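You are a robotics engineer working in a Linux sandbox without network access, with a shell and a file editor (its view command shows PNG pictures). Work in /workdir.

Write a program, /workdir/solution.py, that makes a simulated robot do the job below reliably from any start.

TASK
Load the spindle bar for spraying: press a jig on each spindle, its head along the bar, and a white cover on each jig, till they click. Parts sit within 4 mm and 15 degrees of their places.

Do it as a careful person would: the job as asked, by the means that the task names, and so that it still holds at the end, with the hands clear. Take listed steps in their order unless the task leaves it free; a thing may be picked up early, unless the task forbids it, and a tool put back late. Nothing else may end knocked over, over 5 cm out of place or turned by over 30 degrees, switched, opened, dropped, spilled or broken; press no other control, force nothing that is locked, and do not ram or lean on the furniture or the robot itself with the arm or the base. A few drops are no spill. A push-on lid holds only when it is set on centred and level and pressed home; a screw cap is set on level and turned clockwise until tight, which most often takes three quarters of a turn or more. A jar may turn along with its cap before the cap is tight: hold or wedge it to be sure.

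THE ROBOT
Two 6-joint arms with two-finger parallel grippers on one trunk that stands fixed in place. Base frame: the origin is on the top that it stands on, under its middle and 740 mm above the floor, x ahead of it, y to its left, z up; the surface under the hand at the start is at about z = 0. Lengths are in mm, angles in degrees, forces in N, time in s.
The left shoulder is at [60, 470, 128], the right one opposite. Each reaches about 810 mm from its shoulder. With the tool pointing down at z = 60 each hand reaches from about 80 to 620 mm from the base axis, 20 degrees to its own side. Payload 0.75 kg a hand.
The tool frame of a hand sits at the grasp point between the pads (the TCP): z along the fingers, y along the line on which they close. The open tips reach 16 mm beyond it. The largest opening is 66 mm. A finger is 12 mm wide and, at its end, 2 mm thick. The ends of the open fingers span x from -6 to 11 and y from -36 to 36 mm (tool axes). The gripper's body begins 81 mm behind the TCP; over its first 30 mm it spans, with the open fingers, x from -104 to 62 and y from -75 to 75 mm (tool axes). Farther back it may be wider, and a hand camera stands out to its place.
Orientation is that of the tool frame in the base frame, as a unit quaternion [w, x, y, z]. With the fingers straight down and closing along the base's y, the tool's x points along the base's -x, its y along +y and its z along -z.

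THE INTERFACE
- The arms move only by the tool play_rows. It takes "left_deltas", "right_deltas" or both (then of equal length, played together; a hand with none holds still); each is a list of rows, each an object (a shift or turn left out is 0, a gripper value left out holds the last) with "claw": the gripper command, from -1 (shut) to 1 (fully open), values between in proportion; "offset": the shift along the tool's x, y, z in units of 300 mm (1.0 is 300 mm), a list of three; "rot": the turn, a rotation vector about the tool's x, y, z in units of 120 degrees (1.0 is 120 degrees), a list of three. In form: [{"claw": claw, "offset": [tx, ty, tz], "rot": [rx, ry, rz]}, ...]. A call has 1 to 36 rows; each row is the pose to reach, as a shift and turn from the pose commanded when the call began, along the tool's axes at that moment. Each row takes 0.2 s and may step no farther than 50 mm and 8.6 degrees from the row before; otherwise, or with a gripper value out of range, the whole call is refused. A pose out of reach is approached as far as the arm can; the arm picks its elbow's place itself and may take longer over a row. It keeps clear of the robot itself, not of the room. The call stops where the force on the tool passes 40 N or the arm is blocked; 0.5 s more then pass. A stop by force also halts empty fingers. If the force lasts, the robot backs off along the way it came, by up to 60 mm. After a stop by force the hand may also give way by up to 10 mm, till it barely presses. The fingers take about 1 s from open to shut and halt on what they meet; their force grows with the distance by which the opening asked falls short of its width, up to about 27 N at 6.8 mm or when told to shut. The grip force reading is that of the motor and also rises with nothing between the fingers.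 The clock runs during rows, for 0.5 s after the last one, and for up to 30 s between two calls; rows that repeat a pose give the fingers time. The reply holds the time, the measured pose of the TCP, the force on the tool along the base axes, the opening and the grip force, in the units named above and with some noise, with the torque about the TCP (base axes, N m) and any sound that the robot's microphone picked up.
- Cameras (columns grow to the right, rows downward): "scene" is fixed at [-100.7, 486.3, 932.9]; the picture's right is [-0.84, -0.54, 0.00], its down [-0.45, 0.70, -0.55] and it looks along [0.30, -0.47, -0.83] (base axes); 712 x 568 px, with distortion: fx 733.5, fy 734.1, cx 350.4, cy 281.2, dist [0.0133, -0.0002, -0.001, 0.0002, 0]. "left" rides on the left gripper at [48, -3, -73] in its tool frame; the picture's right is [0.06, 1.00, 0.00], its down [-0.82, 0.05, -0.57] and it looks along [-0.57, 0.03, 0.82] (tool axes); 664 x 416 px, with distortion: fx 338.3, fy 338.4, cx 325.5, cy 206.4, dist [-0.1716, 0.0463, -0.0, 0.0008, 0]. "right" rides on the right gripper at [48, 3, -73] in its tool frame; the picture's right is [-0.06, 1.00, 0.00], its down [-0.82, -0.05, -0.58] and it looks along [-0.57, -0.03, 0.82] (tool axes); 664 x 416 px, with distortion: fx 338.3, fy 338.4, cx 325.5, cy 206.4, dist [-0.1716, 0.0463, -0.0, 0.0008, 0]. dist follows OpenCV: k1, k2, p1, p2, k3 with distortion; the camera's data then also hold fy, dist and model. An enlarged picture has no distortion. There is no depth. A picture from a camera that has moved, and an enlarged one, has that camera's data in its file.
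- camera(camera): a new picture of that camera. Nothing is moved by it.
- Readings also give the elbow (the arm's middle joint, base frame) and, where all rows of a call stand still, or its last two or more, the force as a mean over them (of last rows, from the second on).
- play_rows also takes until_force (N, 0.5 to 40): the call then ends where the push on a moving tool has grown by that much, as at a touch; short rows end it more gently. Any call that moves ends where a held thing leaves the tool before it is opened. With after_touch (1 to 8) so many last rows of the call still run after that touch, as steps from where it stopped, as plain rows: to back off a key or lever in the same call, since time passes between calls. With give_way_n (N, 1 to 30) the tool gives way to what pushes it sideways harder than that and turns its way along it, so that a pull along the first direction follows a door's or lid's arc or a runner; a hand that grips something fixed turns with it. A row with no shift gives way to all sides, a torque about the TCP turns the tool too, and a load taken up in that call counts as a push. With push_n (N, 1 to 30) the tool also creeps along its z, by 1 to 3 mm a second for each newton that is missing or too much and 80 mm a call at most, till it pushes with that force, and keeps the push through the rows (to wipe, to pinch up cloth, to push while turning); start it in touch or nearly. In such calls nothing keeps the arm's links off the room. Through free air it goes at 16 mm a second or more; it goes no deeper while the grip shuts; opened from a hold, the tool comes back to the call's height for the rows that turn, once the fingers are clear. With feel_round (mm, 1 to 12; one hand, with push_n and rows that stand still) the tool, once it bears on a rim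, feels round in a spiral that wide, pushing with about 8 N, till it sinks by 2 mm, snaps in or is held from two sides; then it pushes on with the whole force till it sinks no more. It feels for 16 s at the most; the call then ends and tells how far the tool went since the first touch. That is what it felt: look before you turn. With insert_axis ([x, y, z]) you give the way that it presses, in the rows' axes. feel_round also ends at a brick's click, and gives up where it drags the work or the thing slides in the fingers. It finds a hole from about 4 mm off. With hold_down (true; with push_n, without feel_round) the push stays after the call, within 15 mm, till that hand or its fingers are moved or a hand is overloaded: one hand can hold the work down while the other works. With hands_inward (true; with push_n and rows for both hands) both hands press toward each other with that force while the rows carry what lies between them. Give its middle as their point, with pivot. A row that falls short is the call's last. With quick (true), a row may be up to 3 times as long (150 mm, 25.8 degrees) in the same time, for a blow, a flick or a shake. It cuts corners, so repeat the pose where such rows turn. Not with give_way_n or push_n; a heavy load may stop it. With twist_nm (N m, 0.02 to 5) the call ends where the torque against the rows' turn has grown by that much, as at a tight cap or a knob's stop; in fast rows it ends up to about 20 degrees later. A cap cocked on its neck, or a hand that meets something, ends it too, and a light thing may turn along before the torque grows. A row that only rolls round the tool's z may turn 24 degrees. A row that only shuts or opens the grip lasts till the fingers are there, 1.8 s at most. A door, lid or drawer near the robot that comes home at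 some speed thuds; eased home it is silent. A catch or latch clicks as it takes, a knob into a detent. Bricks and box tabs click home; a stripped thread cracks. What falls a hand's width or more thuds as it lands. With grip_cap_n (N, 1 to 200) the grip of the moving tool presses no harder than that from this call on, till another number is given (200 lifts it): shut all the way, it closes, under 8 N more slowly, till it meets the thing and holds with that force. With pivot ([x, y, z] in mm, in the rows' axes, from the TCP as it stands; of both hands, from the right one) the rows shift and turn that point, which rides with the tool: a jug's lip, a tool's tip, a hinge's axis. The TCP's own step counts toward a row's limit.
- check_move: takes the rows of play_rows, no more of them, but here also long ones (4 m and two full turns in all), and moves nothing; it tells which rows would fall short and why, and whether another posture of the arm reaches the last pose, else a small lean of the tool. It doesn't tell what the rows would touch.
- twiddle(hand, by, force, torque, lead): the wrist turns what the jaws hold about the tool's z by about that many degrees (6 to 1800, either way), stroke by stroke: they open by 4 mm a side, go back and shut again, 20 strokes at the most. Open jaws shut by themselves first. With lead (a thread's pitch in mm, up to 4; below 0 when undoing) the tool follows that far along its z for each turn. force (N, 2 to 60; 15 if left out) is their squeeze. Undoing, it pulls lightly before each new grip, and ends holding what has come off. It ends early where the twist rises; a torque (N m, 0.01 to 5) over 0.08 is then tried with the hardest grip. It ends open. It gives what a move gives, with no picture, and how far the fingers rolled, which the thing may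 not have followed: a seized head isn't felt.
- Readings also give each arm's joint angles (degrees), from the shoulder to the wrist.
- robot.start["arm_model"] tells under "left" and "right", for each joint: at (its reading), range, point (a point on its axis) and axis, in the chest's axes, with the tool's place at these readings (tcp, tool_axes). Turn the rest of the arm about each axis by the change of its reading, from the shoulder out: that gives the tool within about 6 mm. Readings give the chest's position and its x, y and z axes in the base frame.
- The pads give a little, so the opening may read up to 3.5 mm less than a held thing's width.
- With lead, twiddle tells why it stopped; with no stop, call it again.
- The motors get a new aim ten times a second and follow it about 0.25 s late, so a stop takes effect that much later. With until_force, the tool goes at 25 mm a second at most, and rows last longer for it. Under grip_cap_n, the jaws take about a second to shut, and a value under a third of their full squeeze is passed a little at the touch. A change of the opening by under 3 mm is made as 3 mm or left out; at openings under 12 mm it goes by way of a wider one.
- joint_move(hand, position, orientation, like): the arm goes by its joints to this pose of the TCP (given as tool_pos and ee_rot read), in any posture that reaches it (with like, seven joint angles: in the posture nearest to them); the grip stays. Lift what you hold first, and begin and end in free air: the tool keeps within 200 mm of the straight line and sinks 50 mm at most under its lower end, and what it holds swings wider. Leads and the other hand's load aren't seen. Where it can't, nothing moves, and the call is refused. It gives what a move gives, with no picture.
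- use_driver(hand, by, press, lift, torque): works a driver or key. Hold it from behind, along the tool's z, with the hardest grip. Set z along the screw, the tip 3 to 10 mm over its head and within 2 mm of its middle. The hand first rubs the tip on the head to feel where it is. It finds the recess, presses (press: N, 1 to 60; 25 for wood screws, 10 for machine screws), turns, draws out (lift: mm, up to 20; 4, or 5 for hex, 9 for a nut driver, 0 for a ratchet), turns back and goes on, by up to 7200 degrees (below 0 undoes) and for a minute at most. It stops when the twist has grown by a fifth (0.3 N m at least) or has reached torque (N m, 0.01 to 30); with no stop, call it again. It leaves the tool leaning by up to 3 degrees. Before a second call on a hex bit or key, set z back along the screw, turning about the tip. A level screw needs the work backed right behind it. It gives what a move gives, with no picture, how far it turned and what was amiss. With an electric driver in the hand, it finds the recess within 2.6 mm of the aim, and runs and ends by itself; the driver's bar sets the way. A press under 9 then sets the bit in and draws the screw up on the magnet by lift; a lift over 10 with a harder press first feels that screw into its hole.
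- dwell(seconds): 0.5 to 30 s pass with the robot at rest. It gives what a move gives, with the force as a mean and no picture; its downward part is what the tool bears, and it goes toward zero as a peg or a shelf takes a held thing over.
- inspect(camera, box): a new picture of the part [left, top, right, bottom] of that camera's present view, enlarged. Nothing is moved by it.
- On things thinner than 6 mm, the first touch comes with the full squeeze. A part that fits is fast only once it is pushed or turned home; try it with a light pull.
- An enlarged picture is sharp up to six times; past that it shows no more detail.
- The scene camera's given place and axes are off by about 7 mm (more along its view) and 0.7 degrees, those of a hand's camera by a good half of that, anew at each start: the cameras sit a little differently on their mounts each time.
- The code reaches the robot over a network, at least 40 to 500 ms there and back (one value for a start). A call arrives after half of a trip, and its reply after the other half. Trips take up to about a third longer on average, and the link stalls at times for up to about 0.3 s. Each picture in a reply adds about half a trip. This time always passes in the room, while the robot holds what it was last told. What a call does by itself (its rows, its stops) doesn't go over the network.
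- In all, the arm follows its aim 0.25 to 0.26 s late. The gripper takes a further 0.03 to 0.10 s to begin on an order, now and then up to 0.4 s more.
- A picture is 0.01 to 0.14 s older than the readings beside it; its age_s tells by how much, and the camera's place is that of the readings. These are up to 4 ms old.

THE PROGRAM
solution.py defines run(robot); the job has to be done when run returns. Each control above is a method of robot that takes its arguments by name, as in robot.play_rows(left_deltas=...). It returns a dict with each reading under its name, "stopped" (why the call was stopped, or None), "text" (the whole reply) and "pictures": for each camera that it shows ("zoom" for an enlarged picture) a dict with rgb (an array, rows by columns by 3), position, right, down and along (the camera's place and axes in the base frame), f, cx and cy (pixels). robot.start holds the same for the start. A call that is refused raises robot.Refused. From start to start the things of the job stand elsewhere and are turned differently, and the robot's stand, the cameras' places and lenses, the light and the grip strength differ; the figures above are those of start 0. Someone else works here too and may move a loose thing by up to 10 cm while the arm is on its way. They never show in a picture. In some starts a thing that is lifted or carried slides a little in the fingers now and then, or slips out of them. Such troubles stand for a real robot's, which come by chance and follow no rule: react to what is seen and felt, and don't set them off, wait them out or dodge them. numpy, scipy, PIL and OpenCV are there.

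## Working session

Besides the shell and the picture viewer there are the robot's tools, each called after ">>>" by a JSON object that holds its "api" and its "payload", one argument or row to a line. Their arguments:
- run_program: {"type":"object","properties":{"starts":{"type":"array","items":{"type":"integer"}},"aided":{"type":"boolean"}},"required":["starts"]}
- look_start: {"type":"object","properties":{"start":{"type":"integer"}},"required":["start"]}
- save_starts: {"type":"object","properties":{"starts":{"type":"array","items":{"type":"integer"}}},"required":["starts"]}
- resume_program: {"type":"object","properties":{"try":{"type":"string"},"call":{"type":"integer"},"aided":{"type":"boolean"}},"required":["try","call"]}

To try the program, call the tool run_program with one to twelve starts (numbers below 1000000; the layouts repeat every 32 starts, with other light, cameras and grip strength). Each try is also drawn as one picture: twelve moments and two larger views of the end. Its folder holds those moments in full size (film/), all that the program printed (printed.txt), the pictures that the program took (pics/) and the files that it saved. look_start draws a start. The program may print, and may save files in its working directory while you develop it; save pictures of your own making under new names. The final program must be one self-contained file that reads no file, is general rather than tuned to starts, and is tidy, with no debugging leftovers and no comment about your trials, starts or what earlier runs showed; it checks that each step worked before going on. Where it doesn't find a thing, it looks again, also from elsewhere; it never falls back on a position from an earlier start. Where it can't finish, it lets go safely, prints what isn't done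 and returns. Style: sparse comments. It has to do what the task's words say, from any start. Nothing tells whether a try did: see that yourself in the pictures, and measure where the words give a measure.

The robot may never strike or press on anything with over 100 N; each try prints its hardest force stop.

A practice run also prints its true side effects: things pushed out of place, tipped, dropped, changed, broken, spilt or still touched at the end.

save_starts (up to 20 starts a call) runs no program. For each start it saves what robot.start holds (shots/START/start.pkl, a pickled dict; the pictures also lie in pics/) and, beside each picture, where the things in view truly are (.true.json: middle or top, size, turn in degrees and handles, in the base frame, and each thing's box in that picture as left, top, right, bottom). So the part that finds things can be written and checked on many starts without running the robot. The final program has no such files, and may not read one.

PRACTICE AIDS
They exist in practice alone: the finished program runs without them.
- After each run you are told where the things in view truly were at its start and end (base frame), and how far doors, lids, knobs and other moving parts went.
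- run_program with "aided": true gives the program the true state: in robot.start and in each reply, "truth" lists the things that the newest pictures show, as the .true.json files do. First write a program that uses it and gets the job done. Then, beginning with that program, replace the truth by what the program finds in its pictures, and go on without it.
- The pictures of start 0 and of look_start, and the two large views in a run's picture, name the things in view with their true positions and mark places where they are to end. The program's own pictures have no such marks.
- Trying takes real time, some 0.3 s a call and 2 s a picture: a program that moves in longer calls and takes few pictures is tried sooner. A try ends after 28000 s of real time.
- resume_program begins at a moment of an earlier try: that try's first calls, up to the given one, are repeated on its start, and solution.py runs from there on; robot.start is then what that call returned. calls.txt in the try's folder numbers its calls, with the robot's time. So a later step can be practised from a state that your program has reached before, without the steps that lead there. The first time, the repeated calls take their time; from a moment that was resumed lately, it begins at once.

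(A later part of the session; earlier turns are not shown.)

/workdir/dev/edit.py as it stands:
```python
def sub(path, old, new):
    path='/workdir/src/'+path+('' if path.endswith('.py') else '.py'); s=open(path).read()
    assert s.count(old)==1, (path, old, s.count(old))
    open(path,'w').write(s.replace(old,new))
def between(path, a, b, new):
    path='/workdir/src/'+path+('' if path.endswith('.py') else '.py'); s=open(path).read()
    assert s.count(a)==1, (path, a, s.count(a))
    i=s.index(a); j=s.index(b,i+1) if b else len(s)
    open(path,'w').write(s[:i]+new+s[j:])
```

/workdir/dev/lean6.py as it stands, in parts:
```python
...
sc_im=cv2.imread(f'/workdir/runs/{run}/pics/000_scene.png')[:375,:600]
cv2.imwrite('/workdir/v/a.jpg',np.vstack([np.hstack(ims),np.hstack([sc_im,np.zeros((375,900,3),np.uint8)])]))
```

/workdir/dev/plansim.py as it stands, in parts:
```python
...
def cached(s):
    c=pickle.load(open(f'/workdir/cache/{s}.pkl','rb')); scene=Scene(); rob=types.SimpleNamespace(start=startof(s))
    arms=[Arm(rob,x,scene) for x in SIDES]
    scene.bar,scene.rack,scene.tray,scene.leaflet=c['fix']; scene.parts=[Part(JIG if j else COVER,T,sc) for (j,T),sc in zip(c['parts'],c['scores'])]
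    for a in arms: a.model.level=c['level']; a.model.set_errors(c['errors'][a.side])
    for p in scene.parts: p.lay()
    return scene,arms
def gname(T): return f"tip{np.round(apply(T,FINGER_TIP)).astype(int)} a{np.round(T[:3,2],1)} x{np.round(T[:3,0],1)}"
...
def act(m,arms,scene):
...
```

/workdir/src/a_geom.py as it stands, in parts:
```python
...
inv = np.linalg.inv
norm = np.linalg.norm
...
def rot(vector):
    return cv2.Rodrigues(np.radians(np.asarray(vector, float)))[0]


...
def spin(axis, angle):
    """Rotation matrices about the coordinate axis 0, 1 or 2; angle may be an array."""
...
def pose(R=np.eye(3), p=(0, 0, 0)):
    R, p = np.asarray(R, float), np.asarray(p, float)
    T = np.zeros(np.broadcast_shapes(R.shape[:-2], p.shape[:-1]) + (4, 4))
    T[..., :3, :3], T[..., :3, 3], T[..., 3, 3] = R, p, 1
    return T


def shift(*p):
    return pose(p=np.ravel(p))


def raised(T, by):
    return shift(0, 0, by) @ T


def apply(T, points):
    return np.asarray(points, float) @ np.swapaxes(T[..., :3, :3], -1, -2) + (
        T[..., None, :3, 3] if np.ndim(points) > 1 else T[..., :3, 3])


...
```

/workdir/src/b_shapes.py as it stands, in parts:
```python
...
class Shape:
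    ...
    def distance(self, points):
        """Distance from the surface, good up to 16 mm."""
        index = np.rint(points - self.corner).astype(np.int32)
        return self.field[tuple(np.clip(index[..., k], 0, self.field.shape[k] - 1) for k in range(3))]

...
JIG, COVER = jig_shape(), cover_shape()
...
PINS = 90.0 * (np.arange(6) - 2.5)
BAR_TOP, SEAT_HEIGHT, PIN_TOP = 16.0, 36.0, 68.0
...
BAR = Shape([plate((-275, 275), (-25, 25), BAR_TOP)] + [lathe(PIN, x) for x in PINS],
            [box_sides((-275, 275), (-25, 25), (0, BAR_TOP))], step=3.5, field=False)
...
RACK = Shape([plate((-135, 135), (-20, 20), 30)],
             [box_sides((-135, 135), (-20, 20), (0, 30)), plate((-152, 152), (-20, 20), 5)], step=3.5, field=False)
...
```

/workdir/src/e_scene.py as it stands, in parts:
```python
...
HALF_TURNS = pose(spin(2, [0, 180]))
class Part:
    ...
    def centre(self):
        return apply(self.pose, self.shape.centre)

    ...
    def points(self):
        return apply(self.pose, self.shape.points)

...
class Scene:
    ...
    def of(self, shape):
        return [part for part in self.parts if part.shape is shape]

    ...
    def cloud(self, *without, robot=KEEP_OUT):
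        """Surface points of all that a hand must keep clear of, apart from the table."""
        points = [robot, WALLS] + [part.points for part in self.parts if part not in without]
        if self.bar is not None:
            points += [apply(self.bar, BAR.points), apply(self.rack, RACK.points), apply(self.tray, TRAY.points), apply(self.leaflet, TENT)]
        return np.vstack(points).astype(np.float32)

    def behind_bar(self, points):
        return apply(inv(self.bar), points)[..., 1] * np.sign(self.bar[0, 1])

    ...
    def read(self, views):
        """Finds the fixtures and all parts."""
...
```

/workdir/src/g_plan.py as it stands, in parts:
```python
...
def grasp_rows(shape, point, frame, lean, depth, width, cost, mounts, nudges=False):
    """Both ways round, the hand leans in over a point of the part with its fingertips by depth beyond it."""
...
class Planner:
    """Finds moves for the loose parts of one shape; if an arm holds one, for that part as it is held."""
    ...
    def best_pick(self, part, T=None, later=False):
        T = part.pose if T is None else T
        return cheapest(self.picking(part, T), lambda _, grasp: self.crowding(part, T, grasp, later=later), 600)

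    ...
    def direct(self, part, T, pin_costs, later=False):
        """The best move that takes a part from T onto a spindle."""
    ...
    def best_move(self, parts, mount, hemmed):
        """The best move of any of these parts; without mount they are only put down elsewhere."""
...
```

```bash
cd /workdir && cat > dev/tray1.py <<'E'
exec(open('/workdir/dev/plansim.py').read().split("if __name__")[0])
for s in range(32):
    scene,arms=cached(s); Tr=scene.tray
    if Tr[1,0]<0: Tr=Tr@HALF_TURNS[1]
    for p in scene.of(COVER):
        L=inv(Tr)@p.pose
        if abs(L[0,3])<90 and abs(L[1,3])<68:
            P=Planner(scene,arms,COVER); i,c=P.best_pick(p)
            print(s,L[:3,3].round(),'x',L[:3,0].round(1),'z',L[:3,2].round(1),round(c,1),i and (COVER.grasps.widths[i[1]],gname(COVER.grasps.poses[i[1]])))
E
OMP_NUM_THREADS=1 python dev/tray1.py
```

```text
0 [-41.  42.  19.] x [ 1.  0. -0.] z [ 0. -0.  1.] 5.0 (np.float64(24.2), 'tip[ 0  0 -2] a[ 0.  0. -1.] x[-1.  0. -0.]')
1 [-40. -42.  19.] x [-1. -0.  0.] z [ 0. -0.  1.] 5.7 (np.float64(24.2), 'tip[1 0 0] a[ 0.3  0.  -1. ] x[1.  0.  0.3]')
1 [-39.  42.  19.] x [-1. -0.  0.] z [0. 0. 1.] 5.2 (np.float64(24.2), 'tip[ 0  0 -2] a[ 0.  0. -1.] x[1. 0. 0.]')
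2 [-40.   1.  21.] x [ 1.  0. -0.] z [0. 0. 1.] 4.0 (np.float64(24.2), 'tip[ 0  0 -2] a[ 0.  0. -1.] x[-1.  0. -0.]')
2 [-41.  43.  21.] x [-1. -0.  0.] z [0. 0. 1.] 4.1 (np.float64(24.2), 'tip[ 0  0 -2] a[ 0.  0. -1.] x[1. 0. 0.]')
6 [-40.  42.  20.] x [-1. -0. -0.] z [-0.  0.  1.] 4.9 (np.float64(24.2), 'tip[ 0  0 -2] a[ 0.  0. -1.] x[1. 0. 0.]')
9 [40.  1. 19.] x [ 1. -0. -0.] z [0. 0. 1.] 5.1 (np.float64(24.2), 'tip[ 0  0 -2] a[ 0.  0. -1.] x[-1.  0. -0.]')
11 [41. 42. 20.] x [-1.  0.  0.] z [ 0. -0.  1.] 4.6 (np.float64(24.2), 'tip[ 0  0 -2] a[ 0.  0. -1.] x[1. 0. 0.]')
12 [ 43. -40.  23.] x [ 1. -0.  0.] z [-0. -0.  1.] 3.3 (np.float64(24.2), 'tip[ 0  0 -2] a[ 0.  0. -1.] x[-1.  0. -0.]')
12 [44.  1. 23.] x [-1.  0. -0.] z [-0.  0.  1.] 3.2 (np.float64(24.2), 'tip[ 0  0 -2] a[ 0.  0. -1.] x[1. 0. 0.]')
13 [-40.  42.  18.] x [1. 0. 0.] z [-0.  0.  1.] 8.5 (np.float64(24.2), 'tip[-1  0  0] a[-0.3  0.  -1. ] x[-1.   0.   0.3]')
16 [ 41. -41.  19.] x [ 1.  0. -0.] z [0. 0. 1.] 5.0 (np.float64(24.2), 'tip[ 0  0 -2] a[ 0.  0. -1.] x[-1.  0. -0.]')
20 [-41.  42.  20.] x [ 1.  0. -0.] z [0. 0. 1.] 5.0 (np.float64(24.2), 'tip[ 0  0 -2] a[ 0.  0. -1.] x[-1.  0. -0.]')
21 [42.  1. 19.] x [-1.  0.  0.] z [0. 0. 1.] 5.7 (np.float64(24.2), 'tip[1 0 0] a[ 0.3  0.  -1. ] x[1.  0.  0.3]')
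23 [ 40. -41.  20.] x [-1.  0.  0.] z [ 0. -0.  1.] 4.7 (np.float64(24.2), 'tip[ 0  0 -2] a[ 0.  0. -1.] x[1. 0. 0.]')
24 [-40.  42.  20.] x [ 1. -0. -0.] z [0. 0. 1.] 5.2 (np.float64(24.2), 'tip[ 0  0 -2] a[ 0.  0. -1.] x[-1.  0. -0.]')
25 [-41.   1.  21.] x [-1.  0.  0.] z [0. 0. 1.] 4.2 (np.float64(24.2), 'tip[ 0  0 -2] a[ 0.  0. -1.] x[1. 0. 0.]')
27 [41. 42. 20.] x [-1.  0. -0.] z [-0.  0.  1.] 4.8 (np.float64(24.2), 'tip[ 0  0 -2] a[ 0.  0. -1.] x[1. 0. 0.]')
28 [-40.   1.  20.] x [ 1.  0. -0.] z [ 0. -0.  1.] 5.0 (np.float64(24.2), 'tip[ 0  0 -2] a[ 0.  0. -1.] x[-1.  0. -0.]')
29 [-41.   1.  19.] x [-1. -0.  0.] z [0. 0. 1.] 5.8 (np.float64(24.2), 'tip[-1  0  0] a[-0.3  0.  -1. ] x[ 1.   0.  -0.3]')
29 [40. 43. 19.] x [-1. -0.  0.] z [0. 0. 1.] 5.1 (np.float64(24.2), 'tip[ 0  0 -2] a[ 0.  0. -1.] x[1. 0. 0.]')
29 [-41.  43.  20.] x [-1. -0. -0.] z [-0. -0.  1.] 5.1 (np.float64(24.2), 'tip[ 0  0 -2] a[ 0.  0. -1.] x[1. 0. 0.]')
30 [ 41. -42.  19.] x [ 1.  0. -0.] z [ 0. -0.  1.] 7.6 (np.float64(24.2), 'tip[-1  0  0] a[-0.3  0.  -1. ] x[-1.   0.   0.3]')
31 [-40.  -0.  18.] x [-1.  0.  0.] z [ 0. -0.  1.] 11.4 (np.float64(24.2), 'tip[1 0 0] a[ 0.3  0.  -1. ] x[1.  0.  0.3]')
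```

```bash
cd /workdir && cat > dev/tray2.py <<'E'
exec(open('/workdir/dev/plansim.py').read().split("if __name__")[0])
for s in map(int,sys.argv[1:]):
    scene,arms=cached(s); Tr=scene.tray.copy(); Tr[2,3]=0; scene.tray=Tr
    jigs=[Part(JIG,scene.bar@shift(PINS[k],0,SEAT_HEIGHT),1,k) for k in range(6)]
    for z in (16,17,18,20):
        scene.parts=jigs+[Part(COVER,Tr@shift(x,y,z),1) for x in (-41,41) for y in (-42,0,42)]
        P=Planner(scene,arms,COVER)
        print(s,z,[round(float(P.best_pick(p)[1])) if np.isfinite(P.best_pick(p)[1]) else 'inf' for p in P.parts],[round(float(min(99,P.direct(p,p.pose,np.zeros(6)).cost))) for p in P.parts],flush=True)
E
export OMP_NUM_THREADS=1; (echo 3 0; echo 16 20) | xargs -P2 -L1 python dev/tray2.py
```

```text
16 16 [16, 16, 16, 16, 16, 16] [16, 16, 17, 16, 16, 16]
3 16 [16, 16, 16, 16, 16, 16] [16, 16, 17, 16, 16, 16]
16 17 [13, 13, 13, 14, 14, 15] [14, 14, 14, 15, 15, 15]
3 17 [13, 13, 13, 14, 14, 14] [14, 14, 14, 15, 15, 15]
16 18 [9, 9, 9, 10, 10, 10] [9, 9, 9, 10, 10, 10]
3 18 [9, 9, 9, 10, 10, 10] [9, 9, 10, 10, 10, 10]
16 20 [5, 5, 5, 5, 5, 5] [5, 5, 5, 5, 5, 5]
3 20 [5, 5, 5, 5, 5, 5] [5, 5, 5, 5, 5, 5]
20 16 [16, 16, 16, 16, 16, 16] [16, 16, 17, 16, 16, 16]
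0 16 [16, 16, 16, 16, 16, 16] [16, 16, 17, 16, 16, 16]
20 17 [13, 13, 13, 14, 14, 14] [14, 14, 14, 15, 15, 15]
0 17 [13, 13, 13, 14, 14, 15] [14, 14, 14, 15, 15, 15]
20 18 [9, 9, 9, 10, 10, 10] [9, 9, 9, 10, 10, 10]
0 18 [9, 9, 9, 10, 10, 10] [9, 9, 9, 10, 10, 10]
20 20 [5, 5, 5, 5, 5, 5] [5, 5, 5, 5, 5, 5]
0 20 [5, 5, 5, 5, 5, 5] [5, 5, 5, 5, 5, 5]
```

```bash
cd /workdir && cat > dev/drop.py <<'E'
exec(open('/workdir/dev/plansim.py').read().split("if __name__")[0])
def settle(scene,shape,r,xy):
    fix=np.vstack([apply(scene.bar,BAR.points),apply(scene.rack,RACK.points)]); fix=fix[norm(fix[:,:2]-xy,axis=1)<150]
    pts=shape.points[::3]; com=np.array([0,2,62.]) if shape is JIG else np.array([0,0,2.])
    Li,Bi,Ri,Ti=inv(scene.leaflet),inv(scene.bar),inv(scene.rack),inv(scene.tray)
    def ok(T):
        P=apply(T,pts)
        if P[:,2].min()<0: return False
        x,y,z=apply(Li,P).T
        if ((np.abs(x)<210)&(y<-z*141/265)).any(): return False
        for M,h in ((Bi,(275,25,16)),(Ri,(135,20,30)),(Ti,(90,68,15))):
            if (np.abs(apply(M,P))<h).all(1).any(): return False
        return not len(fix) or shape.distance(apply(inv(T),fix)).min()>1.3
    T=pose(Rotation.random(random_state=r).as_matrix(),(*xy,150))@shift(-com)
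    while ok(raised(T,-2)): T=raised(T,-2)
    if not ok(T): return None
    c=apply(T,com); best=c[2]
    for k in range(2500):
        s=r.choice([0.3,1,3]); d=r.normal(0,s,3)*[.5,.5,.3]-[0,0,.2*s]
        U=shift(c+d)@pose(rot(r.normal(0,s,3)))@shift(-c)@T
        if d[2]<-0.25*np.hypot(d[0],d[1]) and ok(U): T,c=U,c+d
    return T if apply(T,pts)[:,2].min()<38 else None
def case(n):
    r=np.random.default_rng(n); scene,arms=cached(n%32); shape=JIG if n%4 else COVER
    for _ in range(50):
        xy=scene.bar[:2,3]+([r.uniform(-170,75),r.uniform(-140,400)] if shape is JIG else [r.uniform(-170,60),r.uniform(-380,180)])
        T=settle(scene,shape,r,xy)
        if T is None: continue
        p=Part(shape,T,0.6)
        if p.centre[2]>14 or scene.behind_bar(p.centre)>0: break
    scene.parts=[p]+([Part(JIG,scene.bar@shift(PINS[k],0,SEAT_HEIGHT),1,k) for k in range(6) if abs(apply(inv(scene.bar),p.centre)[0]-PINS[k])>140] if shape is COVER else [])
    return scene,arms,p
if __name__=='__main__':
  for n in map(int,sys.argv[1:]):
    scene,arms,p=case(n); P=Planner(scene,arms,p.shape); c=P.best_pick(p)[1]
    m=P.best_move([p],p.shape is JIG,{})
    bad=m.part and [b for b in act(m,arms,scene) if b!='aside']
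    print(n,p.shape.name,(p.centre-scene.bar[:3,3]*[1,1,0]).round().astype(int).tolist(),scene.bar[:2,3].round(),p.pose[:3,2].round(1),f'pick {c:.0f} move {m.cost:.0f}',bad or '',flush=True)
E
export OMP_NUM_THREADS=1 OPENBLAS_NUM_THREADS=1; timeout 570 sh -c "seq 0 299 | xargs -P2 -n10 python dev/drop.py > /tmp/drop.txt 2>&1"; wc -l /tmp/drop.txt; grep -E "pick (inf|[1-9][0-9])|\['" /tmp/drop.txt | sort -n | head -50
```

```text
300 /tmp/drop.txt
4 cover [26, -84, 32] [386.  -3.] [-0.9 -0.  -0.5] pick 11 move 24 
7 jig [56, -57, 56] [435.   1.] [-0.5  0.  -0.9] pick 11 move 13 
30 jig [-107, 81, 27] [435.  54.] [0.1 0.9 0.4] pick 19 move 19 
31 jig [34, -89, 21] [391.  -4.] [-0.3 -0.9  0.3] pick 19 move 19 
42 jig [24, 104, 24] [387.  48.] [-0.5 -0.8  0.2] pick 11 move 11 
51 jig [60, 43, 15] [387.   1.] [-0.3 -0.9  0.2] pick 6 move 6 ['in']
60 cover [-94, 157, 15] [438.  -3.] [ 0.8 -0.1 -0.6] pick 32 move 40 
64 cover [42, -89, 16] [434.  51.] [-0.  0.  1.] pick inf move inf 
66 jig [51, 217, 23] [429.  46.] [0.4 0.9 0.1] pick 19 move 32 
74 jig [45, 154, 18] [387.  48.] [0.2 0.9 0.3] pick 16 move 16 
79 jig [42, -88, 19] [433.  48.] [-0.1 -0.9  0.3] pick 16 move 17 
84 cover [1, 107, 33] [438.   7.] [ 0.  0. -1.] pick 12 move 16 
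87 jig [49, -10, 21] [436.  49.] [0.3 0.9 0.3] pick 21 move 22 
105 jig [33, -129, 17] [430.  49.] [ 0.  -1.   0.2] pick inf move inf 
108 cover [44, -27, 22] [431.  47.] [-0.8 -0.1 -0.6] pick 32 move 42 
116 cover [-131, 100, 47] [438.   7.] [-0.8 -0.1 -0.5] pick 11 move 20 
119 jig [83, 259, 9] [436.  49.] [-1.   0.2  0.1] pick inf move inf 
122 jig [45, -28, 16] [437.  51.] [ 0.2 -1.   0.2] pick inf move inf 
124 cover [42, 72, 17] [438.  -3.] [-1.   0.  -0.2] pick 34 move 65 
126 jig [73, 91, 15] [435.  54.] [-1.   0.1  0.2] pick 26 move 27 
134 jig [41, 124, 26] [437.  53.] [0.2 0.9 0.4] pick inf move inf 
140 cover [-20, -28, 31] [431.  47.] [ 0.6 -0.7 -0.4] pick 15 move 46 
142 jig [-153, -98, 21] [387.   0.] [-0.7  0.7  0. ] pick 13 move 13 
157 jig [30, 20, 18] [385.  -0.] [-0.3 -0.9  0.3] pick inf move inf 
166 jig [24, -44, 26] [437.  53.] [-0.3  1.   0.1] pick 19 move 22 
168 cover [37, 167, 30] [436.  50.] [-0.  -0.7  0.7] pick 10 move 18 
173 jig [-167, 132, 23] [438.  53.] [0.1 0.9 0.4] pick 19 move 20 
188 cover [-139, 12, 18] [438.  -3.] [0.1 1.  0.1] pick 14 move 20 
190 jig [-33, -99, 18] [435.  54.] [-0.   1.   0.3] pick 10 move 10 
200 cover [-40, -17, 18] [436.  50.] [-0.9 -0.1  0.4] pick 18 move 51 
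204 cover [-46, 73, 24] [431.  47.] [-0.2  0.6 -0.8] pick 10 move 42 
205 jig [39, -16, 25] [438.  53.] [0.5 0.8 0. ] pick 13 move 13 
208 cover [49, 4, 16] [386.  49.] [-0.1 -0.  -1. ] pick inf move inf 
215 jig [27, -113, 25] [436.  49.] [-0.2  1.   0.2] pick 28 move 35 
219 jig [12, 35, 27] [435.  43.] [-0.6 -0.8  0.1] pick 13 move 19 
236 cover [42, -202, 26] [431.  47.] [-0.5 -0.  -0.9] pick 14 move 21 
237 jig [-65, -102, 22] [438.  53.] [0.8 0.6 0. ] pick 10 move 11 
256 cover [-2, 176, 31] [434.  51.] [-0.   0.9 -0.3] pick 11 move 19 
268 cover [47, -83, 16] [431.  47.] [-0.6 -0.1 -0.8] pick inf move inf 
280 cover [56, 35, 15] [388.  -0.] [1.  0.  0.2] pick 24 move 36 
286 jig [39, -114, 23] [435.  54.] [ 0.1 -0.9  0.4] pick inf move inf 
287 jig [27, 245, 30] [391.  -4.] [1.  0.2 0.1] pick 12 move 12 
```

```bash
cd /workdir && awk -F'[][,]' '{if($2>20) n++} END{print n" behind"}' /tmp/drop.txt; cat > dev/dropshow.py <<'E'
exec(open('/workdir/dev/drop.py').read().split("\nif __name__")[0])
ims=[]
for n in map(int,sys.argv[1:]):
    scene,arms,p=case(n); c=p.centre; cl=scene.cloud(p); cl=cl[(np.abs(cl[:,1]-c[1])<75)&(cl[:,2]<130)]
    im=np.full((400,250,3),255,np.uint8)
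    for P,col in ((cl,(150,150,150)),(p.points,(0,0,220))):
        for q in P:
            cv2.circle(im,(int(125+1.6*(q[0]-c[0])),int(150-1.6*q[2])),1,col,-1) if q[2]<90 else None
            if q[2]<70: cv2.circle(im,(int(125+1.6*(q[0]-c[0])),int(280-1.6*(q[1]-c[1]))),1,col,-1)
    cv2.putText(im,str(n),(4,18),0,.6,(255,0,0),2); ims.append(im)
ims+=[ims[0]*0]*(-len(ims)%6)
cv2.imwrite('/workdir/v/a.jpg',np.vstack([np.hstack(ims[k:k+6]) for k in range(0,len(ims),6)]))
E
OMP_NUM_THREADS=1 python dev/dropshow.py 105 122 134 157 286 119 64 208 268 215 66 126
```

```text
93 behind
```

View /workdir/v/a.jpg

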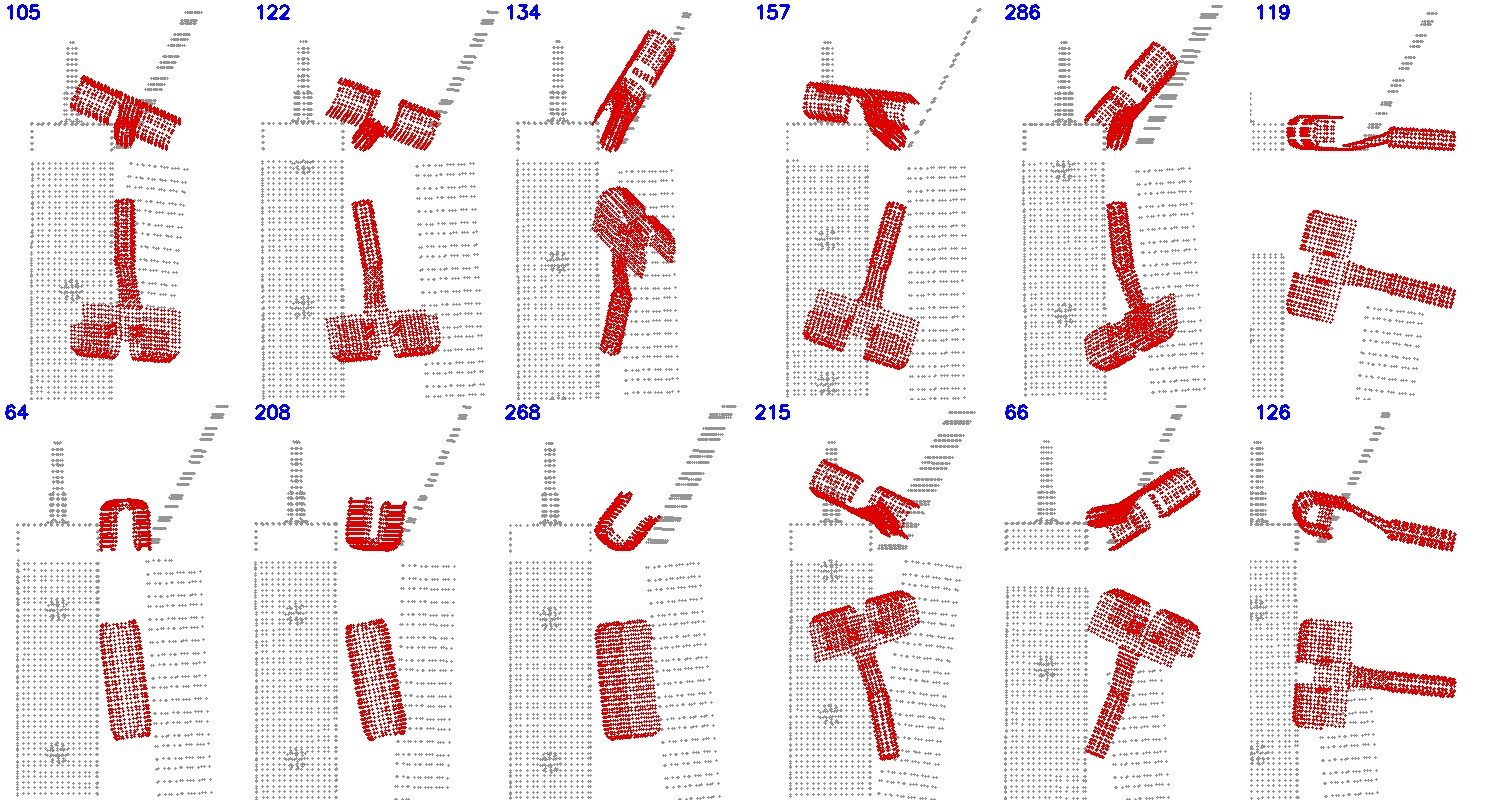

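```bash
cd /workdir && python - <<'E'
import sys; sys.path.insert(0,'/workdir/dev')
from edit import sub
sub('g_plan','''    """Across the socket from any side, across the neck, and across the head from above."""''','''    """Across the socket from any side, across the neck, across the head from above, and at need from its crown to a wall's edge."""''')
sub('g_plan','''        yield from grasp_rows(JIG, (x, 0, 86), spin(1, 180), lean, 8, 20, 2 + abs(lean) / 30, True)
''','''        yield from grasp_rows(JIG, (x, 0, 86), spin(1, 180), lean, 8, 20, 2 + abs(lean) / 30, True)
    for x, lean, (roll, z, depth, width) in itertools.product((-22, 22), range(-60, 61, 15), [(90, 84, 5, 32), (-90, 89, 4, 22)]):
        yield from grasp_rows(JIG, (x, 0, z), spin(0, roll), lean, depth, width, 12 + abs(lean) / 30, False)
''')
sub('e_scene','LEAFLET.points * [1.04, 1, 1]','LEAFLET.points * [1.025, 1, 1]')
E
cat > dev/g1.py <<'E'
exec(open('/workdir/dev/plansim.py').read().split("if __name__")[0])
for g in JIG.grasps.rows:
    if g.cost>=12 and g.pose[0,3]>0 and g.pose[2,1]>0: print(g.width,round(g.cost,1),gname(g.pose))
E
python dev/g1.py; export OMP_NUM_THREADS=1; grep -E "jig.*(pick (inf|[1-9][0-9])|\[')" /tmp/drop.txt | cut -d' ' -f1 | xargs -P2 -n7 python dev/drop.py | sort -n
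```

```text
32 14.0 tip[22  0 84] a[-0.9 -0.5  0. ] x[ 0.5 -0.9  0. ]
22 14.0 tip[24 -1 89] a[-0.9  0.5  0. ] x[-0.5 -0.9 -0. ]
32 13.5 tip[21 -1 84] a[-0.7 -0.7  0. ] x[ 0.7 -0.7  0. ]
22 13.5 tip[22  0 89] a[-0.7  0.7  0. ] x[-0.7 -0.7 -0. ]
32 13.0 tip[21 -2 84] a[-0.5 -0.9  0. ] x[ 0.9 -0.5  0. ]
22 13.0 tip[21  1 89] a[-0.5  0.9  0. ] x[-0.9 -0.5 -0. ]
32 12.5 tip[21 -3 84] a[-0.3 -1.   0. ] x[ 1.  -0.3  0. ]
22 12.5 tip[21  2 89] a[-0.3  1.   0. ] x[-1.  -0.3 -0. ]
32 12.0 tip[22 -5 84] a[ 0. -1.  0.] x[1. 0. 0.]
22 12.0 tip[22  4 89] a[0. 1. 0.] x[-1.  0. -0.]
22 12.5 tip[23  2 89] a[0.3 1.  0. ] x[-1.   0.3 -0. ]
22 13.0 tip[23  1 89] a[0.5 0.9 0. ] x[-0.9  0.5 -0. ]
22 13.5 tip[22  0 89] a[0.7 0.7 0. ] x[-0.7  0.7 -0. ]
22 14.0 tip[20 -1 89] a[0.9 0.5 0. ] x[-0.5  0.9 -0. ]
7 jig [56, -57, 56] [435.   1.] [-0.5  0.  -0.9] pick 10 move 13 
30 jig [-107, 81, 27] [435.  54.] [0.1 0.9 0.4] pick 13 move 16 
31 jig [34, -89, 21] [391.  -4.] [-0.3 -0.9  0.3] pick 17 move 19 
42 jig [24, 104, 24] [387.  48.] [-0.5 -0.8  0.2] pick 11 move 11 
51 jig [60, 43, 15] [387.   1.] [-0.3 -0.9  0.2] pick 5 move 6 ['in']
66 jig [51, 217, 23] [429.  46.] [0.4 0.9 0.1] pick 16 move 28 
74 jig [45, 154, 18] [387.  48.] [0.2 0.9 0.3] pick 16 move 16 
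79 jig [42, -88, 19] [433.  48.] [-0.1 -0.9  0.3] pick 16 move 17 
87 jig [49, -10, 21] [436.  49.] [0.3 0.9 0.3] pick 17 move 20 
105 jig [33, -129, 17] [430.  49.] [ 0.  -1.   0.2] pick inf move inf 
119 jig [83, 259, 9] [436.  49.] [-1.   0.2  0.1] pick 12 move 19 
122 jig [45, -28, 16] [437.  51.] [ 0.2 -1.   0.2] pick 15 move 22 
126 jig [73, 91, 15] [435.  54.] [-1.   0.1  0.2] pick 17 move 19 
134 jig [41, 124, 26] [437.  53.] [0.2 0.9 0.4] pick 16 move 23 
142 jig [-153, -98, 21] [387.   0.] [-0.7  0.7  0. ] pick 13 move 13 
157 jig [30, 20, 18] [385.  -0.] [-0.3 -0.9  0.3] pick 21 move 33 
166 jig [24, -44, 26] [437.  53.] [-0.3  1.   0.1] pick 15 move 22 
173 jig [-167, 132, 23] [438.  53.] [0.1 0.9 0.4] pick 12 move 20 
190 jig [-33, -99, 18] [435.  54.] [-0.   1.   0.3] pick 10 move 10 
205 jig [39, -16, 25] [438.  53.] [0.5 0.8 0. ] pick 13 move 13 
215 jig [27, -113, 25] [436.  49.] [-0.2  1.   0.2] pick 13 move 20 
219 jig [12, 35, 27] [435.  43.] [-0.6 -0.8  0.1] pick 13 move 19 
237 jig [-65, -102, 22] [438.  53.] [0.8 0.6 0. ] pick 10 move 11 
286 jig [39, -114, 23] [435.  54.] [ 0.1 -0.9  0.4] pick 12 move 19 
287 jig [27, 245, 30] [391.  -4.] [1.  0.2 0.1] pick 12 move 12 
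```

```bash
cd /workdir && ls && ls src exp old dev && wc -l src/* && cat build.py && cat exp/base.py
```

```text
__pycache__
build.py
cache
cal0.pkl
cal2.pkl
dev
exp
lg.sh
meas.py
mont.py
old
pickviews.py
pics
runs
sh.py
shots
solution.py
src
start0
t.py
v
dev:
cal.py
checks.py
covstat.py
dist.py
drop.py
dropshow.py
drv.py
edit.py
g1.py
kin.py
leafeval.py
lean.py
lean2.py
lean3.py
lean4.py
lean5.py
lean6.py
load.py
ortho.py
pcheck.py
plansim.py
recache.py
replay.py
spread.py
synth.py
t68.py
t68b.py
t68c.py
t68d.py
tangle.py
topview.py
tray1.py
tray2.py

exp:
base.py
bias.py
e1.py
e2.py
e3.py
e4.py
end.py
hem.py
rep68.pkl
selfcol.py
shapefit.py
spread1.py
survey.py
survey2.py
t68.pkl
tangle.py
tangle2.py

old:
calc.py
caltest.py
errfit.py
final_035.py
g_plan_v1.py
h_job_v1.py
lib0.py
m0.npy
m2.npy
o1
o2
sfm.py
solution_018.py
src_018
src_019
src_020
src_023
src_025
src_027
src_035
src_spread
src_tip
t.py

src:
a_geom.py
b_shapes.py
c_view.py
d_fit.py
e_scene.py
f_arm.py
g_plan.py
h_job.py
   156 src/a_geom.py
   162 src/b_shapes.py
   150 src/c_view.py
   294 src/d_fit.py
   242 src/e_scene.py
   251 src/f_arm.py
   330 src/g_plan.py
   390 src/h_job.py
  1975 total
import sys,glob,re
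final='--final' in sys.argv; files=[a for a in sys.argv[1:] if not a.startswith('--')]
parts=[open(f).read() for f in sorted(glob.glob('/workdir/src/[a-y]_*.py'))]
if final: parts=[''.join(l for l in p.splitlines(True) if not l.rstrip().endswith('#dev')) for p in parts]
parts+=[open(f).read() for f in files]
open('/workdir/solution.py','w').write(''.join(parts))
print(sum(p.count('\n') for p in parts),'lines')

import pickle,glob,time
np.set_printoptions(precision=1,suppress=True,linewidth=200)
OUT=open('log.txt','w')
def log(*a): print(*a,file=OUT,flush=True)
def cached_job(robot):
    job=Job(robot); scene=job.scene
    c=min((pickle.load(open(f,'rb')) for f in glob.glob('/workdir/cache/*.pkl')),key=lambda c:norm(np.array(c['key'])-robot.start['left_tool_pos']))
    scene.bar,scene.rack,scene.tray,scene.leaflet=c['fix']; scene.parts=[Part(JIG if j else COVER,T,sc) for (j,T),sc in zip(c['parts'],c['scores'])]
    for p in scene.parts: p.lay()
    for a in job.arms:
        a.model.level=c['level']; a.model.set_errors(c['errors'][a.side]); a.go(PARK)
    return job
def gname(T): return f"tip{np.round(apply(T,FINGER_TIP)).astype(int)} a{np.round(T[:3,2],1)} x{np.round(T[:3,0],1)}"
SHOTS=[]; DATA=[]
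def shot(view,items,rad=None,tag=''):
    shape,T=items[0]; size=400
    c=view.project(apply(T,shape.centre) if rad is None else T[:3,3]); d=norm(view.eye-apply(T,shape.centre)); r=(rad or shape.radius*1.2)*view.model.f/d; k=size/(2*r)
    M=np.array([[k,0,size/2-k*c[0]],[0,k,size/2-k*c[1]]])
    im=cv2.warpAffine(np.ascontiguousarray(view.rgb[...,::-1]),M,(size,size),flags=cv2.INTER_CUBIC)
    for sh,TT in items:
        at,n,al,outer=outline(sh,TT,view,400)
        for p,o in zip(view.project(at)@M[:,:2].T+M[:,2],outer): cv2.circle(im,(int(p[0]*16),int(p[1]*16)),10,(0,255,255) if o else (255,255,0),-1,cv2.LINE_AA,4)
    addshot(im,tag); OUT.write(f'[{len(SHOTS)-1}]')
def addshot(im,tag):
    cv2.putText(im,f'{len(SHOTS)} {tag}',(4,18),0,.55,(0,0,255),2); SHOTS.append(im)
    cv2.imwrite(f'shot{len(SHOTS)-1:03d}.jpg',im); SHOTS[-1]=None
def scenezoom(robot,X,rad=70,tag=''):
    p=robot.start['pictures']['scene']; l=apply(inv(camera_pose(p)),X); u=p['cx']+p['f']*l[0]/l[2]; v=p['cy']+p['f']*l[1]/l[2]; r=rad*p['f']/l[2]
    z=robot.inspect(camera='scene',box=[int(max(0,u-r)),int(max(0,v-r)),int(u+r),int(v+r)])['pictures']['zoom']['rgb']
    addshot(cv2.resize(np.ascontiguousarray(z[...,::-1]),(400,400),interpolation=cv2.INTER_AREA),tag)
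def diff(A,B):
    D=inv(A)@B; return np.r_[D[:3,3],rotvec(D[:3,:3])]
def extra(a):
    return [l for l in a.reply['text'].split('\n') if not l.startswith(('left_','right_','chest','left joints','right joints'))]

def state(arm,goal,tag): log('  ',tag,diff(goal,arm.tool@arm.held[1]),'F',arm.force)
```

```bash
cd /workdir && diff -ru old/src_035 src | grep -v '^Only' | head -400
```

```text
diff -ru old/src_035/a_geom.py src/a_geom.py
--- old/src_035/a_geom.py	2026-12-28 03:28:35.492513880 +0000
+++ src/a_geom.py	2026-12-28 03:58:30.918134364 +0000
@@ -19,6 +19,18 @@
 SIDES = ("left", "right")
 
 
+class Trouble(Exception):
+    """A step didn't work."""
+
+
+class NoWay(Trouble):
+    """A move wasn't begun."""
+
+
+class Lost(Trouble):
+    """Things aren't where they were seen."""
+
+
 # ---------------------------------------------------------------- geometry
 
 def rot(vector):
diff -ru old/src_035/b_shapes.py src/b_shapes.py
--- old/src_035/b_shapes.py	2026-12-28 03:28:35.492758720 +0000
+++ src/b_shapes.py	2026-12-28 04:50:15.240624432 +0000
@@ -122,8 +122,8 @@
 # The tray is light and catches on a finger, so it counts as 2 mm larger all round.
 TRAY = Shape([plate((-90, 90), (-68, 68), 15)], [box_sides((-90, 90), (-68, 68), (0, 15))], step=3, field=False)
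 # The leaflet is a tent; its origin is the middle of its front foot, and it faces +y.
-LEAFLET = Shape([np.array([[(x, 0, 0), (x, -96, 265)] for x in (-210, 210)], float)],
-                [np.array([[(x, -193, 0), (x, -96, 265)] for x in (-210, 210)], float)], step=7, field=False)
+LEAFLET = Shape([np.array([[(x, 0, 0), (x, -141, 265)] for x in (-210, 210)], float)],
+                [np.array([[(x, -193, 0), (x, -141, 265)] for x in (-210, 210)], float)], step=7, field=False)
 
 # Sections of a finger in tool axes: z, x from and to, y from and to (outward from the pad).
 FINGER = np.array([(-73, -21, 21, 5, 26), (-58, -21, 21, 5, 26), (-50, -28, 28, 4.5, 26), (-42, -27, 27, 4, 24.5),
diff -ru old/src_035/e_scene.py src/e_scene.py
--- old/src_035/e_scene.py	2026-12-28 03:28:35.492802610 +0000
+++ src/e_scene.py	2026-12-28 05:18:32.474772959 +0000
@@ -12,6 +12,8 @@
 KEEP_OUT = body([(58, 0), (58, 55), (40, 110), (33, 420), (0, 420)],
                 [(130, 0), (128, 35), (112, 75), (85, 110), (66, 150), (60, 170), (0, 170)])
 WALLS = refine(box_sides((-105, 800), (-630, 630), (0, 560))[:, [2, 3, 0, 1]], 18).reshape(-1, 3)
+# The leaflet, with a margin that grows toward its top.
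+TENT = LEAFLET.points * [1.025, 1, 1] + np.outer(2 + (LEAFLET.points[:, 2] / 60) ** 2, [0, 1, 0.5])
 WORK_LOW, WORK_HIGH = (-15, -520, -9), (600, 560, 108)
 HALF_TURNS = pose(spin(2, [0, 180]))
 
@@ -88,8 +90,7 @@
         """Surface points of all that a hand must keep clear of, apart from the table."""
         points = [robot, WALLS] + [part.points for part in self.parts if part not in without]
         if self.bar is not None:
-            tent = (LEAFLET.points - LEAFLET.centre) * [1.04, 1.03, 1.02] + LEAFLET.centre
-            points += [apply(self.bar, BAR.points), apply(self.rack, RACK.points), apply(self.tray, TRAY.points), apply(self.leaflet, tent)]
+            points += [apply(self.bar, BAR.points), apply(self.rack, RACK.points), apply(self.tray, TRAY.points), apply(self.leaflet, TENT)]
         return np.vstack(points).astype(np.float32)
 
     def behind_bar(self, points):
@@ -99,6 +100,8 @@
         self.rack = best_fit(RACK, [find_fixture(RACK, volume, WHITE, 30, (-1, 0, 1))], views, UPRIGHT, 12)[0]
         bar, score = best_fit(BAR, [find_fixture(BAR, volume, GREY, 16, (-1, 0, 1))], views, UPRIGHT, 12)
         if self.bar is None:
+            if score < 0.18:
+                raise Lost("the spindle bar isn't found")
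             self.bar = bar
         elif BAR.displacement(self.bar, bar) > 5 and score > best_fit(BAR, [self.bar], views, np.full(6, 0.2), 12)[1] + 0.1:
             for part in self.parts:
@@ -107,7 +110,10 @@
         T = find_fixture(TRAY, volume, PALE, 7, where=lambda points: (self.behind_bar(points) < -60) & (np.abs(points[:, 1]) < 400))
         self.tray = fit_tray(T, views)
         T = find_fixture(LEAFLET, volume, WHITE, 3, (0,), YAWS[YAWS[:, 0, 1] < -0.8], lambda points: self.behind_bar(points) > 20)
-        self.leaflet = best_fit(LEAFLET, [T @ shift(0, y, 0) for y in (0, 7, 14)], views, UPRIGHT, 14)[0]
+        T, score = best_fit(LEAFLET, [T @ shift(0, y, 0) for y in (0, 7, 14)], views, UPRIGHT, 14)
+        if score < 0.7:
+            T = best_fit(LEAFLET, T @ pose(p=grid(range(-144, 145, 12), [0], [0])), views, UPRIGHT, 14)[0]
+        self.leaflet = T
 
     def check_spindle(self, pin, views):
         """Looks for a jig and a cover on a spindle, whether they were put there or fell onto it."""
@@ -141,7 +147,7 @@
         """Makes up six of each kind; a mounted part that wasn't seen gives way to one that is found elsewhere."""
         doubted = [part for part in self.parts if part.score < LIKELY]
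         self.parts = [part for part in self.parts if part not in doubted]
-        volume.erase(ORANGE, lambda points: self.in_leaflet(points, -0.3))
+        volume.erase(ORANGE, lambda points: self.in_leaflet(points, -0.45))
         volume.erase(WHITE, lambda points: self.in_leaflet(points, 0.5) | self.in_rack(points) | (points[:, 2] > 75))
         for part, colour in itertools.product(self.parts, (ORANGE, WHITE)):
             volume.erase(colour, lambda points: part.shape.distance(apply(inv(part.pose), points)) < 13)
diff -ru old/src_035/f_arm.py src/f_arm.py
--- old/src_035/f_arm.py	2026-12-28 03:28:35.492624410 +0000
+++ src/f_arm.py	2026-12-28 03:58:30.917690964 +0000
@@ -18,14 +18,6 @@
 WAYS_UP = np.vstack([UP] + [spin(2, range(0, 360, 45)) @ spin(1, tilt) @ UP for tilt in (25, 50, 75)])
 
 
-class Trouble(Exception):
-    """A step didn't work."""
-
-
-class NoWay(Trouble):
-    """A move wasn't begun."""
-
-
 class Arm:
     """One arm. Joint angles are as the robot reads them; tool poses are the corrected ones."""
 
diff -ru old/src_035/g_plan.py src/g_plan.py
--- old/src_035/g_plan.py	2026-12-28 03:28:35.492844270 +0000
+++ src/g_plan.py	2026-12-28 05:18:32.474209479 +0000
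@@ -41,7 +41,7 @@
 
 
 def jig_grasps():
-    """Across the socket from any side, across the neck, and across the head from above."""
+    """Across the socket from any side, across the neck, across the head from above, and at need from its crown to a wall's edge."""
     sideways = np.array([[0, 1, 0], [0, 0, -1], [-1, 0, 0]], float)
     for height, roll, lean, depth in itertools.product((12, 19, 26, 32), range(0, 360, 15), (-45, -30, -15, 0, 15, 27, 35, 42), (5, 9)):
         cost = abs(height - 26) / 8 + 2 * abs(np.sin(np.radians(roll))) + (depth < 9) / 2
@@ -50,6 +50,8 @@
         yield from grasp_rows(JIG, (0, 3.2, 51), spin(2, roll) @ sideways, lean, 7, 10.5, 3, True)
     for x, lean in itertools.product((-17, 17), range(-45, 46, 15)):
         yield from grasp_rows(JIG, (x, 0, 86), spin(1, 180), lean, 8, 20, 2 + abs(lean) / 30, True)
+    for x, lean, (roll, z, depth, width) in itertools.product((-22, 22), range(-60, 61, 15), [(90, 84, 5, 32), (-90, 89, 4, 22)]):
+        yield from grasp_rows(JIG, (x, 0, z), spin(0, roll), lean, depth, width, 12 + abs(lean) / 30, False)
 
 
 def cover_grasps():
diff -ru old/src_035/h_job.py src/h_job.py
--- old/src_035/h_job.py	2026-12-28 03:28:35.492883050 +0000
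+++ src/h_job.py	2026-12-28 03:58:30.918488764 +0000
@@ -11,10 +11,6 @@
 TRIES = np.array([(0, 0.7), (0, 2.5), (2.5, 1.5), (-2.5, 1.5), (0, -1), (0, 4.5), (4, 3.5), (-4, 3.5), (3, -1.5), (-3, -1.5)])
 
 
-class Lost(Trouble):
-    """Things aren't where they were seen."""
-
-
 class Job:
     def __init__(self, robot):
         self.scene = Scene()
@@ -22,15 +18,17 @@
         self.random = np.random.default_rng(0)
         self.in_doubt = True        # whether things may lie otherwise than the scene has them
         self.touched = False        # whether anything has been handled since the last survey
+        self.toured = False
 
-    def tour(self, scatter):
-        """Pictures of the whole table."""
-        views = []
+    def tour(self):
+        """Pictures of the whole table, each time from other places."""
+        views, scatter = [], self.toured * np.array([5, 2, 3, 5, 4, 12])
+        self.toured = True
         for arm in self.arms:
             arm.park()
         for arm in self.arms:
             for q in SURVEY:
-                q = np.clip(q + self.random.normal(0, scatter * np.array([5, 2, 3, 5, 4, 12])), *EASY_LIMITS.T)
+                q = np.clip(q + self.random.normal(0, scatter), *EASY_LIMITS.T)
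                 with contextlib.suppress(NoWay):
                     arm.travel(q if arm.side == "left" else q * MIRROR, 66, needed=False)
                     views.append(arm.look())
@@ -39,16 +37,17 @@
         return views
 
     def survey(self):
-        first = self.scene.bar is None
-        views = self.tour(0 if first else 1)
-        if first:
-            calibrate([arm.model for arm in self.arms], views)
+        first, models = self.scene.bar is None, [arm.model for arm in self.arms]
+        views = self.tour()
+        if first and calibrate(models, views) < 400:
+            views += self.tour()
+            calibrate(models, views)
         self.scene.read(views)
         if first:
             level = self.scene.level()
-            for arm in self.arms:
-                arm.model.level = level
-                arm.model.set_errors(arm.model.errors)
+            for model in models:
+                model.level = level
+                model.set_errors(model.errors)
         for part in self.scene.loose:
             part.lay()
         self.in_doubt = self.touched = False
```

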